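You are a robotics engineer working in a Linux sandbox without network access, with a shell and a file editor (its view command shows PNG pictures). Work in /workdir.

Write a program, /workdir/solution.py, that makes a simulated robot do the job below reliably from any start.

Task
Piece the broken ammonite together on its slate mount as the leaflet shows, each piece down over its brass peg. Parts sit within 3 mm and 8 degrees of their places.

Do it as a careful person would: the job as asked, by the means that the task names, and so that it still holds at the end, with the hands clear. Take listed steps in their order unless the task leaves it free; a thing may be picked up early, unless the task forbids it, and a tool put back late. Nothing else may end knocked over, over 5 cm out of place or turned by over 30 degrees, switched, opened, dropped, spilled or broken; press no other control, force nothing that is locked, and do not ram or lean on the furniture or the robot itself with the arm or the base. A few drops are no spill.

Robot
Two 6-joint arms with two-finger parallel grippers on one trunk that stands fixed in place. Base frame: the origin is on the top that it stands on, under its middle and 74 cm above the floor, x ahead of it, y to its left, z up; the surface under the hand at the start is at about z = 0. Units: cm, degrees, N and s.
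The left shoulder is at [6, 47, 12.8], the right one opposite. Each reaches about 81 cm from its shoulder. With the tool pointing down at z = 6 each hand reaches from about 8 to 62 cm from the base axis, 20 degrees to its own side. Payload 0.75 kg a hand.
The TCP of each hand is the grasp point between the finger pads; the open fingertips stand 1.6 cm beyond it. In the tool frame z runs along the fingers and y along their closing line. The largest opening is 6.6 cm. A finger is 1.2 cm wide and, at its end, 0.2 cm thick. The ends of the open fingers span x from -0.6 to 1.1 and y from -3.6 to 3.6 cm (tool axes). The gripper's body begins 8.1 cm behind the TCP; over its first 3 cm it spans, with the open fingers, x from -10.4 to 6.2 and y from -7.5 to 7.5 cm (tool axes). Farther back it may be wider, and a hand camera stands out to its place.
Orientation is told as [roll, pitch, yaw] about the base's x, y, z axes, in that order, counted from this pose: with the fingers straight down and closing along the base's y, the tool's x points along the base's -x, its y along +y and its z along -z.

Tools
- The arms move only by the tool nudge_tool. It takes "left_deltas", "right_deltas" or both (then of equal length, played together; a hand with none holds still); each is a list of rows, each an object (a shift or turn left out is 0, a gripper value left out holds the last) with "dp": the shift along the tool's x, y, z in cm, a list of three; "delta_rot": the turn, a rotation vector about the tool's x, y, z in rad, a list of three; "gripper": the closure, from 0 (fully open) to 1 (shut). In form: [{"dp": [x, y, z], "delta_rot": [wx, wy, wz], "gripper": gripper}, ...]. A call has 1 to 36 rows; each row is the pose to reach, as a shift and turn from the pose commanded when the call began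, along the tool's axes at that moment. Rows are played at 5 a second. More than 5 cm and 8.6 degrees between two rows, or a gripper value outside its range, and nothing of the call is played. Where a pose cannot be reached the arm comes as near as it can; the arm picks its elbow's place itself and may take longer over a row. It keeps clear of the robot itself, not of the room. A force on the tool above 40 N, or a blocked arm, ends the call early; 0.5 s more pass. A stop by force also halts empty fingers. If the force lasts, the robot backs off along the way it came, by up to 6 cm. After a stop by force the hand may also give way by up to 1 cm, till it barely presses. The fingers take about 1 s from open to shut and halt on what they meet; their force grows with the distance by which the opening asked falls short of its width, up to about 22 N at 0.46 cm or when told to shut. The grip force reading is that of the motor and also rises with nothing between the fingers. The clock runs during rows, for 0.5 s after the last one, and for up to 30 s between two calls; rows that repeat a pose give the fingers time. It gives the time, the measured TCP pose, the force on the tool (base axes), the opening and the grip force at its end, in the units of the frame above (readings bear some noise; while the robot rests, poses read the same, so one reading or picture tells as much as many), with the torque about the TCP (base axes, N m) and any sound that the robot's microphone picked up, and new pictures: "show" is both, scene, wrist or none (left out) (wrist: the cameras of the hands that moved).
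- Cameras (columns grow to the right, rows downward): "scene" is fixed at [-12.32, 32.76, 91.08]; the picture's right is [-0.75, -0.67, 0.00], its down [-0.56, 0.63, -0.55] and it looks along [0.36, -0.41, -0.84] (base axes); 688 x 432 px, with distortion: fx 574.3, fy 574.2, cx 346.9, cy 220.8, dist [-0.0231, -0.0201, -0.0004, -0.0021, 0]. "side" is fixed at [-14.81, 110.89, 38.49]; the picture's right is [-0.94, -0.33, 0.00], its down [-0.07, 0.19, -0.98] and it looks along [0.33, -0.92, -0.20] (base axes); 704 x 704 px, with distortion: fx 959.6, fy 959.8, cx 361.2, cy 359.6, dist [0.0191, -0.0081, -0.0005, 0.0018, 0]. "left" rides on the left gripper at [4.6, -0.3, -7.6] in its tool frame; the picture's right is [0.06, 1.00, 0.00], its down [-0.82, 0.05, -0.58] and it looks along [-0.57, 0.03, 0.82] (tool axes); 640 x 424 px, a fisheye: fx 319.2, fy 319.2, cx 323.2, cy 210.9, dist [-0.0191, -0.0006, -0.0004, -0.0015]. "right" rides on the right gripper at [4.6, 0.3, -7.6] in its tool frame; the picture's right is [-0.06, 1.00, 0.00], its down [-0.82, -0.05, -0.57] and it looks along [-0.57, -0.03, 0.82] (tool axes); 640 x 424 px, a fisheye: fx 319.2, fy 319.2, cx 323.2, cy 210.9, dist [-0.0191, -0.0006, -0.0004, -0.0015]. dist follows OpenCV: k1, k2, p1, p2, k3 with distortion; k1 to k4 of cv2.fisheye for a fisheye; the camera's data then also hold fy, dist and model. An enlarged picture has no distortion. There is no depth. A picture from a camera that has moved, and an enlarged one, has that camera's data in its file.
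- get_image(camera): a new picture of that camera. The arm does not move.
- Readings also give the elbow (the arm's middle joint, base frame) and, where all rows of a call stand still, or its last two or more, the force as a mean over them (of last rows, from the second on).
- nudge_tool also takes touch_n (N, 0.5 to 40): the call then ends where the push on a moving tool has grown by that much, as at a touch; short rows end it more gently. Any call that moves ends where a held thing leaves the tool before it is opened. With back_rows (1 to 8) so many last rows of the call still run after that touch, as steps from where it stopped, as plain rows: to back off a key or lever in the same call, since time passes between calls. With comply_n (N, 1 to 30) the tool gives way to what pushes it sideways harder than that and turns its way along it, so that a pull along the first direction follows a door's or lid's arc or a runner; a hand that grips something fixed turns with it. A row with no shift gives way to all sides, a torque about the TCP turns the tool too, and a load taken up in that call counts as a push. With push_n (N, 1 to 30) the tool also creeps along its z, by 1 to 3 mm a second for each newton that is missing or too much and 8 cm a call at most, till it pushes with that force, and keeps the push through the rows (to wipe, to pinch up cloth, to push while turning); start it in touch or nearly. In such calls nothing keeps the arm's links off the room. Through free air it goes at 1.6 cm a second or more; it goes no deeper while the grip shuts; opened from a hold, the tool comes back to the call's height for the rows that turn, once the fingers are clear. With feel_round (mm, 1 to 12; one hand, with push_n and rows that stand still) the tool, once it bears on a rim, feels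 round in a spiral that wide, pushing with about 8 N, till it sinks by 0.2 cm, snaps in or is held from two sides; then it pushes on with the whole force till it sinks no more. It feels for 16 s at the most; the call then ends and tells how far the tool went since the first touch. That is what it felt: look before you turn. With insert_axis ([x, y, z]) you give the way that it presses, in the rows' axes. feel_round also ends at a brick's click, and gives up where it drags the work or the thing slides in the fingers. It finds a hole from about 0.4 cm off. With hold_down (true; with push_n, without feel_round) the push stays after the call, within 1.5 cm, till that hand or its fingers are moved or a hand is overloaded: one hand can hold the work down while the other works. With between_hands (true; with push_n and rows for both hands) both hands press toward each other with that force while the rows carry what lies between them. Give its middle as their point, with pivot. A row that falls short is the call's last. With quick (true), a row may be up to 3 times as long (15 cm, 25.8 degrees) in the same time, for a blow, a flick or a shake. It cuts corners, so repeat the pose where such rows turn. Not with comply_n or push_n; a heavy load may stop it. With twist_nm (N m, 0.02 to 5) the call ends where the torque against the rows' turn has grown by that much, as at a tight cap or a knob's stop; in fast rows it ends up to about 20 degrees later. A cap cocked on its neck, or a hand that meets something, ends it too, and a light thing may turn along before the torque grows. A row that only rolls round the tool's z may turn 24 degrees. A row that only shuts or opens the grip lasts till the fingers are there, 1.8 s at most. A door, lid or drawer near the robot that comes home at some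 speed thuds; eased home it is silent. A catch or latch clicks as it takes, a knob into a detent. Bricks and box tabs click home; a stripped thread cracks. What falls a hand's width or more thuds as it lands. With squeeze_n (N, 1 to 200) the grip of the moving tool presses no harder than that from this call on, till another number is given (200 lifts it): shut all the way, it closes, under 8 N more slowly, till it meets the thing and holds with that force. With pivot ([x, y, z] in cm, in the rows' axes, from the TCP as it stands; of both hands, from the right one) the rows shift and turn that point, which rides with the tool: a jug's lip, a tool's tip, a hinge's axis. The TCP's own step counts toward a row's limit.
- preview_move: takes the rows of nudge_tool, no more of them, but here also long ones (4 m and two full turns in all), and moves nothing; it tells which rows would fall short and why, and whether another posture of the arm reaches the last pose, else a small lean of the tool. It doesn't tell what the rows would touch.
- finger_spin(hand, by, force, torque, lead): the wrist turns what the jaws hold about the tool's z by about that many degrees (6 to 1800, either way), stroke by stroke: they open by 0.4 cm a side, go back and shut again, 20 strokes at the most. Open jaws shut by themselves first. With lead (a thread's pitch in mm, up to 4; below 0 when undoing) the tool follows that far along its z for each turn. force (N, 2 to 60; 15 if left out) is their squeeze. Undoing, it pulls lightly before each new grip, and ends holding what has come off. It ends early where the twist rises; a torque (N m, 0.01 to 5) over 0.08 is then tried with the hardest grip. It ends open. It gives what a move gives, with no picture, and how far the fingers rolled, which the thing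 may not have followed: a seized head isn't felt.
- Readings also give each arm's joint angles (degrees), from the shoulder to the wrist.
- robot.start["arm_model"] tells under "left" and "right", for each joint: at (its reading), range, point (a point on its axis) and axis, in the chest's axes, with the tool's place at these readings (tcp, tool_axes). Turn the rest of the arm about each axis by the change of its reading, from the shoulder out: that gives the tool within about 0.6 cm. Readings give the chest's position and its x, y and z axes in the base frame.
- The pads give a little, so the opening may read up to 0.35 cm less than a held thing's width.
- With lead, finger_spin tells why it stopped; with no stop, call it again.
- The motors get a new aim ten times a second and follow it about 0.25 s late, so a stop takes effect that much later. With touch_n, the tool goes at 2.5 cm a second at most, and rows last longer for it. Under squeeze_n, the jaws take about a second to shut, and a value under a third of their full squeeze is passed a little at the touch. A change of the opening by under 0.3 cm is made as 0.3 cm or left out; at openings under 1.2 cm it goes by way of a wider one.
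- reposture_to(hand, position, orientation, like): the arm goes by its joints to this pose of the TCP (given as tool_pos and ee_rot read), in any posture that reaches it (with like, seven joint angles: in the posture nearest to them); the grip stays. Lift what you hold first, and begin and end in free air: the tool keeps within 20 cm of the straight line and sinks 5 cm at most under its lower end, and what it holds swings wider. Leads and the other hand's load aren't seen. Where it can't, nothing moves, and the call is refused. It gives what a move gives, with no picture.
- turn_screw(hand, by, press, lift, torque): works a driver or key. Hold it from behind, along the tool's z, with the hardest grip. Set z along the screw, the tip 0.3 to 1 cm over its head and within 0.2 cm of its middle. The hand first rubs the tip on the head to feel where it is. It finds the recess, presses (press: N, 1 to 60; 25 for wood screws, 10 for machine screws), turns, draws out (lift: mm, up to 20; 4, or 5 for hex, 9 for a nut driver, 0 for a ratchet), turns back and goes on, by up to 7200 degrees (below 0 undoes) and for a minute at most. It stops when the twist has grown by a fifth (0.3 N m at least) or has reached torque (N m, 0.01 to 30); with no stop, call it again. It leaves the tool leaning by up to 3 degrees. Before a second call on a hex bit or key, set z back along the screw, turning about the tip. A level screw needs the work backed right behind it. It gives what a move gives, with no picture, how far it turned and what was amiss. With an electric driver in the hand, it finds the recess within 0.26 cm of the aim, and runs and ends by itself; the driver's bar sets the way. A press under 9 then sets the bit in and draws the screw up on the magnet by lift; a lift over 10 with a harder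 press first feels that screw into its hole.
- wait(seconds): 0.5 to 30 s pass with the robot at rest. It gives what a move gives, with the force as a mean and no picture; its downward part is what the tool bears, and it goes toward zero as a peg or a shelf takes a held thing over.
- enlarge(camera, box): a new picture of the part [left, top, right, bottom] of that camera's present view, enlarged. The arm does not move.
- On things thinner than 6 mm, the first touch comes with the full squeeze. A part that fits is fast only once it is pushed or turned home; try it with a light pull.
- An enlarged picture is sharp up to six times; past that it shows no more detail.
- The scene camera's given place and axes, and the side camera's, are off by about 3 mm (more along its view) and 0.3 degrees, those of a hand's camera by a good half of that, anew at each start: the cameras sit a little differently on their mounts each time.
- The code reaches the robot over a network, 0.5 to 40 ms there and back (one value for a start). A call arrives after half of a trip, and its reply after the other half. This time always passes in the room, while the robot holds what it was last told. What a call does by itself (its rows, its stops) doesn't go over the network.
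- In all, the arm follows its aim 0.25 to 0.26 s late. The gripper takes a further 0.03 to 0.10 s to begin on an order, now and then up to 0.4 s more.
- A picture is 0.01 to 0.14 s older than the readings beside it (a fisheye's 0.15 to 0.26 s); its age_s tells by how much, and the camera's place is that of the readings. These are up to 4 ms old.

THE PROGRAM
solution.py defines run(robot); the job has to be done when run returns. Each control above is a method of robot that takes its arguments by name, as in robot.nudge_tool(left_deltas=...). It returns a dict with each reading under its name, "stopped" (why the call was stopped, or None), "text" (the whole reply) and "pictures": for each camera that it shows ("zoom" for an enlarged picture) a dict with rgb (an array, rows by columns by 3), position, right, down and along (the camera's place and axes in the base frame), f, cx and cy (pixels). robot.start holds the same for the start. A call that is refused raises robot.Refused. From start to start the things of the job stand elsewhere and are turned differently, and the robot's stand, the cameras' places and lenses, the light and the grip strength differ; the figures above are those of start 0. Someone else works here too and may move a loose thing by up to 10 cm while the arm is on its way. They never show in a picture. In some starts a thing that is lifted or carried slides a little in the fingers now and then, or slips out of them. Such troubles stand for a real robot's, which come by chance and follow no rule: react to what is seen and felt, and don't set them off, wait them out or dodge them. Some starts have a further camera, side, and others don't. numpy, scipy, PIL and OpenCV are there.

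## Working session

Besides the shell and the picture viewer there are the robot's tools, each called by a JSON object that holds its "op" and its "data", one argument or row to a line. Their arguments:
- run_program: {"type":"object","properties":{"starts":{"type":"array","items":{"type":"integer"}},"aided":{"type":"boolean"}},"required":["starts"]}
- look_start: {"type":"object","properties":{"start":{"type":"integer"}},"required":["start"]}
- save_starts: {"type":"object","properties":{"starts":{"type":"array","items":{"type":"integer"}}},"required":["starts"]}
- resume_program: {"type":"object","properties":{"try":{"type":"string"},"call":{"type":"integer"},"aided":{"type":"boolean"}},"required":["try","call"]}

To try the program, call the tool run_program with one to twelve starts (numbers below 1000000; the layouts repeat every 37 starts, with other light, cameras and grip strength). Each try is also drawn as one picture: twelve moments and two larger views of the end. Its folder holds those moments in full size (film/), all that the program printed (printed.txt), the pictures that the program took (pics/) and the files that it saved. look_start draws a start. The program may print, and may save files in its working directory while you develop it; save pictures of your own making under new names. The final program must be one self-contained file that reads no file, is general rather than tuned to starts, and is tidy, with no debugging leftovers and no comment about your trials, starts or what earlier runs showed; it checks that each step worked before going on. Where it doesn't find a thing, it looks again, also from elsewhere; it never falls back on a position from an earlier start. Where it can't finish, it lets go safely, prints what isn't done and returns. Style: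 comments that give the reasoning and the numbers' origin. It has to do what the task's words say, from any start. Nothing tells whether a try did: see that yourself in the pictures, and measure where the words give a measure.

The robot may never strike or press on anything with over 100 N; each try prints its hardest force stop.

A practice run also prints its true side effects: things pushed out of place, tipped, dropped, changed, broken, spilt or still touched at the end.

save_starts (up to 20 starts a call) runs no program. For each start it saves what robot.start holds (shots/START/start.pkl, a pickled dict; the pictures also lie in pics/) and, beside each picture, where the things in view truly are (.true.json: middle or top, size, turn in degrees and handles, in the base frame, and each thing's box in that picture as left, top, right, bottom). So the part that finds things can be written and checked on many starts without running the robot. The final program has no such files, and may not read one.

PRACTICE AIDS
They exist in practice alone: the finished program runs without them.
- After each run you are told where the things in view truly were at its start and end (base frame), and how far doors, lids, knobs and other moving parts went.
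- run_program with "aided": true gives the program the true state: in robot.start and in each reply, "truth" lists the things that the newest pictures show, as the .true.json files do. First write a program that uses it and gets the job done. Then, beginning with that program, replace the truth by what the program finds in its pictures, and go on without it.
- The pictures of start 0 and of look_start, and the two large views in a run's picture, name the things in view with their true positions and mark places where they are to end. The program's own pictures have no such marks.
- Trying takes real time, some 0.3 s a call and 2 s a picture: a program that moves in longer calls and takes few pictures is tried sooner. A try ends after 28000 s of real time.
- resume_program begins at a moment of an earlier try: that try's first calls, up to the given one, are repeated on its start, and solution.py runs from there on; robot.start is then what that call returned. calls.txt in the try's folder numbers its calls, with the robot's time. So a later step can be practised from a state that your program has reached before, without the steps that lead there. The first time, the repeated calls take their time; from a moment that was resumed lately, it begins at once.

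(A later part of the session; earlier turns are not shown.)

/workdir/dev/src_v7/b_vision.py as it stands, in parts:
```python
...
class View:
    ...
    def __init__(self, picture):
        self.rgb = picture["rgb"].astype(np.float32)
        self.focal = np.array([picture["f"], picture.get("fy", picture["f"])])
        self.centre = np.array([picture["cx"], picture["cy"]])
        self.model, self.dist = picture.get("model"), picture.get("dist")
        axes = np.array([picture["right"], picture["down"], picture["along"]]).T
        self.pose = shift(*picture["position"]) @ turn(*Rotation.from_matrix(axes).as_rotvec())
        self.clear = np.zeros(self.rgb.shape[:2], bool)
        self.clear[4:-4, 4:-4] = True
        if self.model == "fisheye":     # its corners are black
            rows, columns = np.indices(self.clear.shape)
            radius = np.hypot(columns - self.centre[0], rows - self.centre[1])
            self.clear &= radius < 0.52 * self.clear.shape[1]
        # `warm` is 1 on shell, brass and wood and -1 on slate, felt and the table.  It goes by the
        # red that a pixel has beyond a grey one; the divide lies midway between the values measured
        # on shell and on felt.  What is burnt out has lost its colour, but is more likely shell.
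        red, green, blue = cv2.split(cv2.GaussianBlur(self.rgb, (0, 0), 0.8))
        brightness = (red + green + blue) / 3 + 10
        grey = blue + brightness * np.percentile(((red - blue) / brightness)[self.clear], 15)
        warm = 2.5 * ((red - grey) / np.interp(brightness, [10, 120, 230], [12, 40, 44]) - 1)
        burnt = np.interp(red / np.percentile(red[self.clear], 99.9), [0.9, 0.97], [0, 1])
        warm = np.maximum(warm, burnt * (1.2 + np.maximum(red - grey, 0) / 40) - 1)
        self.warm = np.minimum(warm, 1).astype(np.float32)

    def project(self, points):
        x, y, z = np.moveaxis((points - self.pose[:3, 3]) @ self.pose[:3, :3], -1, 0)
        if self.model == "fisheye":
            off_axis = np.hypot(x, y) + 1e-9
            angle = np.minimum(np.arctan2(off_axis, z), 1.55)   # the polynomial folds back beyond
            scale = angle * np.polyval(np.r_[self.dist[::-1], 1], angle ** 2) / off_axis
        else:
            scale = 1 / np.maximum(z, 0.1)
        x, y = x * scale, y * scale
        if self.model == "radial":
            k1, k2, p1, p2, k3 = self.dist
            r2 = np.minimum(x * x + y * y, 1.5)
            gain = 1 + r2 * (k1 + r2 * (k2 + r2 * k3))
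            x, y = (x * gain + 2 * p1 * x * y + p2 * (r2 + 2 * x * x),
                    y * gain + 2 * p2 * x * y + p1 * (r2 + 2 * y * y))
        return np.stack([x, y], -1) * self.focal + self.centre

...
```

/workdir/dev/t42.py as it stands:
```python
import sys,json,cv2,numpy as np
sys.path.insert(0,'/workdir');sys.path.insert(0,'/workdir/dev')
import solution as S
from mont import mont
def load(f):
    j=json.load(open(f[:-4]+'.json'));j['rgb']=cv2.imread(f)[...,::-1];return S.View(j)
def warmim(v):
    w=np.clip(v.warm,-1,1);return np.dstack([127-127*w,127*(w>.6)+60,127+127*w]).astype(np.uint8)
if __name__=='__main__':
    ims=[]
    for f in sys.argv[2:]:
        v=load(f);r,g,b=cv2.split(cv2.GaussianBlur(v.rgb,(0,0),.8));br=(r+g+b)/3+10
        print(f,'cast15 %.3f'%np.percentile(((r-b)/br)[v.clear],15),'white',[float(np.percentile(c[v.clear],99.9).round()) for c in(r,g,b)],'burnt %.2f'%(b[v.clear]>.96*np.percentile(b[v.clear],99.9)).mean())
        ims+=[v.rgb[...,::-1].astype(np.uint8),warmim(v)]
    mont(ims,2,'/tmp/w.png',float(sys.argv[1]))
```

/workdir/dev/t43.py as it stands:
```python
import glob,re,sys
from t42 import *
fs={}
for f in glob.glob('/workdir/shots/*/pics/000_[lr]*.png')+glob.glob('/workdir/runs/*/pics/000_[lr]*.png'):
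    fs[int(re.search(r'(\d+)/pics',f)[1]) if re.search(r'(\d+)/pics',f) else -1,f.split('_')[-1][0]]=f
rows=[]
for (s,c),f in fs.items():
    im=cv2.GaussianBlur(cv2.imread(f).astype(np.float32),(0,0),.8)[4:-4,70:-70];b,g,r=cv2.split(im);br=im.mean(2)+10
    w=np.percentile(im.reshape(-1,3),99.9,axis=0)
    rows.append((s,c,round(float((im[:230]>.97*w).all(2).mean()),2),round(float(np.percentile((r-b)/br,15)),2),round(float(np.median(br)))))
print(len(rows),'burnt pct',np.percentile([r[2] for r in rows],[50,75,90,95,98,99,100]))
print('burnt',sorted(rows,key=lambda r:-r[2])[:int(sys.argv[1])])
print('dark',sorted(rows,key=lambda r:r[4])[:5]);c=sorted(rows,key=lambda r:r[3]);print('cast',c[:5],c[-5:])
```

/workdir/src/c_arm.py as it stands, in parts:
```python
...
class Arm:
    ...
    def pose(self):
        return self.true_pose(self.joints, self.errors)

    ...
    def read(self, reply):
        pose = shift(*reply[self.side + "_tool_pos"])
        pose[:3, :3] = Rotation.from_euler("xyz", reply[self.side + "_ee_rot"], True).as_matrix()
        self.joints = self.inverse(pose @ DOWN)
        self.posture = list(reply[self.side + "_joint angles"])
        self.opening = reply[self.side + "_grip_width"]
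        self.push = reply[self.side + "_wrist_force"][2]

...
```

```bash
cd /workdir && (cd dev && python t43.py 6 | head -2); sed -n '/^def edge_misses/,$p' src/b_vision.py; cat dev/t16.py
```

```text
410 burnt pct [0.     0.     0.     0.01   0.04   0.0682 0.21  ]
burnt [(1031, 'r', 0.21, -0.11, 205), (157, 'r', 0.1, -0.02, 150), (1001, 'r', 0.08, -0.05, 138), (197, 'r', 0.07, 0.0, 172), (1015, 'r', 0.07, -0.01, 139), (1020, 'r', 0.05, -0.18, 111)]
def edge_misses(view, edge, normals, outer, window):
    """How far along its normal each edge really lies, and whether one was found."""
    offsets = np.arange(-window - 3, window + 3.01, 0.5)
    across = edge[:, None] + offsets[:, None] * normals[:, None]
    if window > 3:      # from afar only the end of the warm colour is safe; ribs would mislead
        cooling = -gaussian_filter1d(sample(view.warm, across), 2, 1, order=1)
        misses, strength = best_peaks(cooling, offsets, window)
        found = outer & (strength > 0.1)
    else:
        slope = gaussian_filter1d(sample(view.rgb, across, cv2.INTER_CUBIC), 1.5, 1, order=1)
        contrast = np.sqrt((slope ** 2).mean(2) + 2 * (slope[..., 0] - slope[..., 2]) ** 2)
        misses, strength = best_peaks(contrast, offsets, window)
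        found = strength > 2
    return misses, found & inside(view.clear, edge + misses[:, None] * normals)


def fit_piece(views, k, pose, spread, windows=FROM_AFAR):
    """Fit piece k to its edges in the views.  Gives its pose and the share of edges that match."""
    expected, share = pose, 0.0
    for window in windows:
        slopes, misses, count = [np.zeros((0, 6))], [np.zeros(0)], 0
        for view in views:
            edge, normals, points, outer = contour_samples(view, k, pose)
            if len(edge):
                miss, found = edge_misses(view, edge, normals, outer, window)
                slopes.append(pixel_slopes(view, pose, points[found], normals[found]))
                misses.append(miss[found])
                count += len(edge)
        if count < 20:
            return pose, 0.0
        slopes, misses = np.vstack(slopes), np.concatenate(misses)
        step, _ = robust_step(slopes, misses, window / 3, to_twist(inv(expected) @ pose), spread)
        pose = pose @ from_twist(step)
        share = (abs(misses - slopes @ step) < 0.9).sum() / count
    return pose, share


def jolts(count, spread):
    """Small random poses.  A fit can catch on a rib or a shadow; a jolt shakes it loose."""
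    return map(from_twist, np.random.default_rng(0).normal(size=(count, 6)) * spread)


def turns_of(k, attitudes):
    """Poses of piece k about its middle: these attitudes at every heading."""
    return [turn(z=yaw * DEG) @ attitude @ inv(MIDDLE[k])
            for attitude in attitudes for yaw in range(0, 360, 12)]


def correlate(image, pattern):
    return cv2.matchTemplate(image, pattern.astype(np.float32), cv2.TM_CCORR)


def spot_pieces(view, kinds, attitudes, centre, extent, plane=ON_BOARD):
    """Rough (k, pose) guesses for the warm shapes within `extent` of a point.

    The view is laid out on a level plane, and matched with the shadows that pieces of these kinds
    and attitudes would throw on it from the camera.
    """
    warm, clear = view.laid_out(centre, extent, plane)
    # Burnt-out ribs are filled in; the boards' wooden rims, narrower than any piece, are wiped out.
    warm = np.where(warm > -0.5, cv2.morphologyEx(warm, cv2.MORPH_CLOSE, disc(3)), warm)
    warm = cv2.morphologyEx(warm, cv2.MORPH_OPEN, disc(3)) * clear
    shapes = (warm[SHADOW:-SHADOW, SHADOW:-SHADOW] > 0.5).astype(np.uint8)
    guesses = []
    for left, top, width, height, area in cv2.connectedComponentsWithStats(shapes)[2][1:]:
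        if not 2.5 < area * CELL ** 2 < 200:
            continue
        patch = warm[top:top + height + 2 * SHADOW, left:left + width + 2 * SHADOW]
        cells = np.dstack(np.meshgrid(range(left, left + width), range(top, top + height)))
        places = cells.reshape(-1, 2) * CELL - extent + centre
        middle = places.mean(0)
        options = [(k, shift(*middle, plane) @ pose)
                   for k in kinds for pose in turns_of(k, attitudes)]
        scores = []
        for k, pose in options:
            body = view.shadow(k, pose)
            rim = cv2.dilate(body, disc(2)) - body
            scores.append(correlate(patch, body / max(body.sum(), 1) - rim / max(rim.sum(), 1)))
        scores = np.reshape(scores, (len(options), -1)) / 2
        while scores.max() > 0.5:
            distance = norm(places - places[scores.max(0).argmax()])
            near, best = np.where(distance < 1.5, scores, 0), []
            for i in np.argsort(-near.max(1)):
                k, pose = options[i]
                if near[i].max() < near.max() - 0.25 or len(best) == 16:
                    break
                if all(k != j or angle_between(pose, other) > 35 * DEG for j, other in best):
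                    best.append((k, shift(*places[near[i].argmax()] - middle) @ pose))
            guesses += best
            scores[:, distance < 2.2] = 0
    return guesses


def spot_on_ammonite(views, k, mount):
    """Rough poses for a piece that has fallen on the ammonite, which is masked out in the views.

    Being of the same colour, it shows only where it hides the slate between and beside the whorls.
    So the best poses are those that cover the most warmth, and no slate, in all views together.
    The place is found first, then the attitude.
    """
    centre = (mount @ POLE @ shift(z=3.4))[:3, 3]
    for extent, attitudes in ((11, UPRIGHT), (4, TUMBLED)):
        steps = np.arange(1 - extent, extent - 1, extent / 20)
        places = centre + np.stack(np.meshgrid(steps, steps, np.linspace(-1.5, 1.5, 11)), -1)
        places = places.reshape(len(steps), -1, 3)
        maps = [(view, view.laid_out(centre, extent, centre[2])[0],
                 (view.cast(places, centre[2]) - centre[:2] + extent) / CELL) for view in views]
        found = []
        for pose in turns_of(k, attitudes):
            scores = sum(sample(correlate(warm, view.shadow(k, shift(*centre) @ pose)), cells)
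                         for view, warm, cells in maps)
            found.append((scores.max(), shift(*places.reshape(-1, 3)[scores.argmax()]) @ pose))
        poses = [pose for _, pose in sorted(found, key=FIRST, reverse=True)]
        centre = (poses[0] @ MIDDLE[k])[:3, 3]
    return poses[:80]


def in_sight(views, k, pose):
    return np.mean([inside(view.clear, view.project(apply(pose, ROUGH[k]))) for view in views])


def merit_of(views, k, pose, share):
    """The share of matching edges, marked down by as much of the piece as is out of sight."""
    return share * (0.6 + 0.4 * in_sight(views, k, pose))


def fitted(views, k, pose, windows=FROM_AFAR):
    """The (merit, pose) of a loose piece, fitted from a rough pose."""
    pose, share = fit_piece(views, k, pose, spread_of(1, 15), windows)
    return merit_of(views, k, pose, share), pose


def best_fit(views, k, poses, windows):
    """The best (merit, pose) of piece k in the views, from several rough poses."""
    def shaken(best):
        for jolt in jolts(10, spread_of(0.15, 8)):
            if best[0] < 0.9:
                pose = best[1] @ MIDDLE[k] @ jolt @ inv(MIDDLE[k])
                best = max(best, fitted(views, k, pose, windows[1:3] + FROM_CLOSE[2:]), key=FIRST)
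        return best

    found = sorted((fitted(views, k, pose, windows) for pose in poses), key=FIRST)
    return max(map(shaken, found[-3:]), key=FIRST, default=(0.0, None))


def locate(views, k, guesses):
    """The best (merit, pose) of piece k in all the views, from (view, pose) guesses."""
    found = sorted((fitted([view], k, pose) for view, pose in guesses), key=FIRST)
    return best_fit(views, k, [pose for _, pose in found[-10:]], FROM_AFAR)


import lib
from lib import *
from multiprocessing import Pool
cv2.setNumThreads(1)
def warm(v,var):
    if var<0: return
    red, green, blue = cv2.split(cv2.GaussianBlur(v.rgb, (0, 0), 0.8))
    brightness = (red + green + blue) / 3 + 10
    grey = blue + brightness * np.percentile(((red - blue) / brightness)[v.clear0], 15)
    white = np.percentile(red[v.clear0], 99.9)
    grey, divide = np.minimum(grey, white), np.interp(brightness, [10, 120, 230], [12, 40, 44])
    room=white-grey
    if var==0: w=2.5*(red-grey-np.minimum(divide,room/2))/divide
    if var==1: d=np.minimum(divide,room*.7); w=2.5*(red-grey-d)/np.maximum(d,20)
    if var==2: w=np.maximum(2.5*((red-grey)/divide-1), np.interp(red/white,[.92,.98],[-1,0.2])+np.interp(red/white,[.92,.98],[0,1])*(red-grey)/40)
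    if var==3: d=np.minimum(divide,room*.7); w=2.5*(red-grey-d+3*(1-d/divide))/np.maximum(d,15)
    v.warm=np.clip(w,-1,1).astype(np.float32)
def one(a):
    d,var,sp,win=a; log,files=runviews(d); J=fakejob(d); out=[]
    for tag in ('survey','near'):
      for i,e in tagged(log,tag):
        v=getview(log,files,i); v.clear0=loadv(files[i]).clear; warm(v,var); T=truth_at(log,i); W=J.mount@inv(T.pop('mount'))
        v.hide([apply(J.mount,CORE)],2)
        G=spot_pieces(v,range(9),[np.eye(4)],v.pose[:2,3]+[12,0],20) if tag=='survey' else spot_pieces(v,[e['k']],[np.eye(4)],(W@T[e['k']][0])[:2,3],5)
        F=[]
        for k,pose in G:
            pose,share=fit_piece([v],k,pose,sp,windows=win)
            iv=inside(v.clear,v.project(apply(pose,ROUGH[k]))).mean(); low=apply(pose,ROUGH[k])[...,2].min()
            F.append((share*(.5+.5*iv)-.3*max(0,-.4-low,low-J.ground(pose)-.4),k,pose))
        for k,(p,t) in T.items():
            p=W@p
            if tag=='near' and k!=e['k']: continue
            if inside(v.clear,v.project(apply(p,ROUGH[k]))).mean()<(.95 if tag=='survey' else .6) or (tag=='survey' and (abs(p[:2,3]-v.pose[:2,3]-[12,0])>18).any()): continue
            c=[f for f in F if norm(centre(f[1],f[2])[:2]-centre(k,p)[:2])<2.5]
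            m,j,q=max(c,key=lambda f:f[0]) if c else (0,-1,None)
            ok=j==k and angle_between(q,p)<25*DEG
            out.append((d,tag,i,k,j,ok,m))
    return out
if __name__=='__main__':
    D=sorted(os.path.basename(x) for x in glob.glob('../runs/009*'))
    A=spread_of([1,1,.8],[5,5,15]); W0=(10,7,5,3,2,2)
    for var,sp,win in eval(sys.argv[1]):
        t=time.time()
        with Pool(2) as P: R=sum(P.map(one,[(d,var,sp,win) for d in D]),[])
        print(var,win,'n',len(R),'ok>.8',sum(r[5] and r[6]>.8 for r in R),'ok>.6',sum(r[5] and r[6]>.6 for r in R),'wrong>.55',sum((not r[5]) and r[6]>.55 for r in R),'t',round(time.time()-t))
        print('   ',[(r[0][-3:],r[2],r[3],r[4],round(float(r[6]),2)) for r in R if not(r[5] and r[6]>.6)])
```

```bash
cd /workdir && cp -r src dev/src_v8 && python - <<'E'
p='src/b_vision.py';s=open(p).read()
a=s.index("        # `warm` is 1 on shell");b=s.index("    def project(self, points):")
s=s[:a]+'''        self.warm = self.warmth()

    def warmth(self):
        """A map that is 1 on shell, brass and wood and -1 on slate, felt and the table.

        It goes by the red that a pixel has beyond a grey one; the divide lies midway between the
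        values measured on shell and on felt.
        """
        rgb = cv2.GaussianBlur(self.rgb, (0, 0), 0.8)
        white, brightness = np.percentile(rgb[self.clear], 99.9, axis=0), rgb.mean(2) + 10
        burnt_red, _, burnt_blue = cv2.split(np.interp(rgb / white, [0.9, 0.97], [0, 1]))
        red = rgb[..., 0] - rgb[..., 2]
        cast = brightness * np.percentile((red / brightness)[self.clear], 15)
        red = red - cast * (1 - burnt_blue) - (white[0] - white[2]) * burnt_blue
        warm = 2.5 * (red / np.interp(brightness, [10, 120, 230], [12, 40, 44]) - 1)
        # What is burnt out has lost its colour.  It is more likely shell, which is the brighter,
        # unless the patch is wider than any piece (4 cm).
        warm = np.maximum(warm, burnt_red * (1.2 + np.maximum(red, 0) / 40) - 1)
        blank = (np.minimum(burnt_red, burnt_blue) == 1).astype(np.uint8)
        patches = cv2.connectedComponents(blank)[1]
        wide = cv2.distanceTransform(blank, cv2.DIST_L2, 3) > 2 * self.focal[0] / self.pose[2, 3]
        warm[np.isin(patches, patches[wide])] = -0.45
        return np.minimum(warm, 1).astype(np.float32)

'''+s[b:]
open(p,'w').write(s)
E
./build.sh dev; python dev/t42.py 0.7 runs/034_start1031/pics/0{05,15,24}_right.png; cat dev/lib.py | cut -c1-200
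```

```text
1689 solution.py
runs/034_start1031/pics/005_right.png cast15 -0.125 white [255.0, 255.0, 255.0] burnt 0.31
runs/034_start1031/pics/015_right.png cast15 -0.122 white [255.0, 255.0, 255.0] burnt 0.42
runs/034_start1031/pics/024_right.png cast15 -0.141 white [255.0, 255.0, 255.0] burnt 0.14
import glob, json, pickle, sys, os, time
for _f in sorted(glob.glob('/workdir/src/[a-z]_*.py')): exec(compile(open(_f).read(),_f,'exec'))
from mont import mont
np.set_printoptions(precision=2,suppress=True,linewidth=190)
def loadv(p):
    p=p[:-4] if p.endswith('.png') else p
    d=json.load(open(p+'.json')); d['rgb']=cv2.imread(p+'.png')[...,::-1].copy()
    if 'dist' in d: d['dist']=np.array(d['dist'])
    return View(d)
def truth(i,cam='scene'): return json.load(open(f'/workdir/shots/{i}/pics/000_{cam}.true.json'))['things']
def bgr(v): return v.rgb[...,::-1].astype(np.uint8).copy()
def drawp(v,k,pose,size=400,pad=15):
    C=contour_samples(v,k,pose)[0]; A=v.project(apply(pose,SHAPE[k])).reshape(-1,2); lo=np.clip(A.min(0)-pad,0,[600,400]).astype(int); hi=np.maximum((A.max(0)+pad).astype(int),lo+20)
    f=size/(hi-lo).max(); im=cv2.resize(bgr(v)[lo[1]:hi[1],lo[0]:hi[0]],None,fx=f,fy=f,interpolation=cv2.INTER_CUBIC)
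    for a in C: cv2.circle(im,tuple(map(int,((a-lo+.5)*f).round())),1,(255,0,255),-1)
    return im
def runviews(d):
    """yield (index, View with the pose the program used, log extras)"""
    log=pickle.load(open(f'/workdir/runs/{d}/log.pkl','rb'))
    files=sorted(f for f in glob.glob(f'/workdir/runs/{d}/pics/*.png') if '/000_' not in f)
    files.sort(key=lambda f:int(os.path.basename(f).split('_')[0]))
    ent=[(i,l) for i,l in enumerate(log) if i and l[2]['pictures']]
    assert len(files)==len(ent),(len(files),len(ent))
    return log,{i:f for (i,l),f in zip(ent,files)}
def getview(log,files,i):
    v=loadv(files[i]); e=log[i][3]['view'][0]; v.pose=e['pose']; v.tool=e['tool']
    v.clear&=~v.cover([apply(e['tool'],r) for r in fingers(e['opening'])],6); return v
SZ=[4.5,5.0,5.6,6.2,6.9,7.6,8.5,9.4,10.4]
def tpose(t):
    k=int(np.argmin(abs(np.array(SZ)-max(t['size'])))); P=SHAPE[k].reshape(-1,3); c=(P.min(0)+P.max(0))/2
    return k,level_pose(*t['centre'],(t['yaw']+180)*DEG)@shift(*-c)
def tworld(i):
    T=[t for f in glob.glob(f'/workdir/shots/{i}/pics/*.true.json') for t in json.load(open(f))['things']]
    m=[t for t in T if 'mount' in t['name']][0]
    return level_pose(*m['centre'][:2],1.5,m['yaw']*DEG),dict(tpose(t) for t in T if 'piece' in t['name']),T
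def fakearms(i):
    class R: start=pickle.load(open(f'/workdir/shots/{i}/start.pkl','rb'))
    return [Arm(R,h) for h in ('left','right')]
def tagged(log,tag): return [(i,l[3][tag][0]) for i,l in enumerate(log) if tag in l[3]]
def truth_at(log,i):
    out={}
    for l in log[:i+1]:
        for t in l[2].get('truth') or []:
            if 'piece' in t['name']: k,p=tpose(t); out[k]=(p,t)
            if 'mount' in t['name']: out['mount']=level_pose(*t['centre'][:2],SLATE_TOP,t['yaw']*DEG)
    return out
def runmount(d):
    import re
    l=[x for x in open(f'/workdir/runs/{d}/notes.txt') if 'calibrated' in x][-1]
    m=re.search(r'\[\s*(-?[\d.]+)\s+(-?[\d.]+)\s*\] (-?[\d.]+)',l); return level_pose(float(m[1]),float(m[2]),SLATE_TOP,float(m[3])*DEG)
def fakejob(d):
    J=Job.__new__(Job); J.mount=runmount(d); J.seated=set(); J.loose={}; return J
def centre(k,pose):
    P=SHAPE[k].reshape(-1,3); return apply(pose,(P.min(0)+P.max(0))/2)
def _hide(v,b,m): v.clear=v.without(b,m).clear
View.hide=_hide
def note(*a): NOTES.append(' '.join(f'{x:.2f}' if isinstance(x,float) else str(x) for x in a))
def keep(*a,**k): pass
NOTES=[]
```

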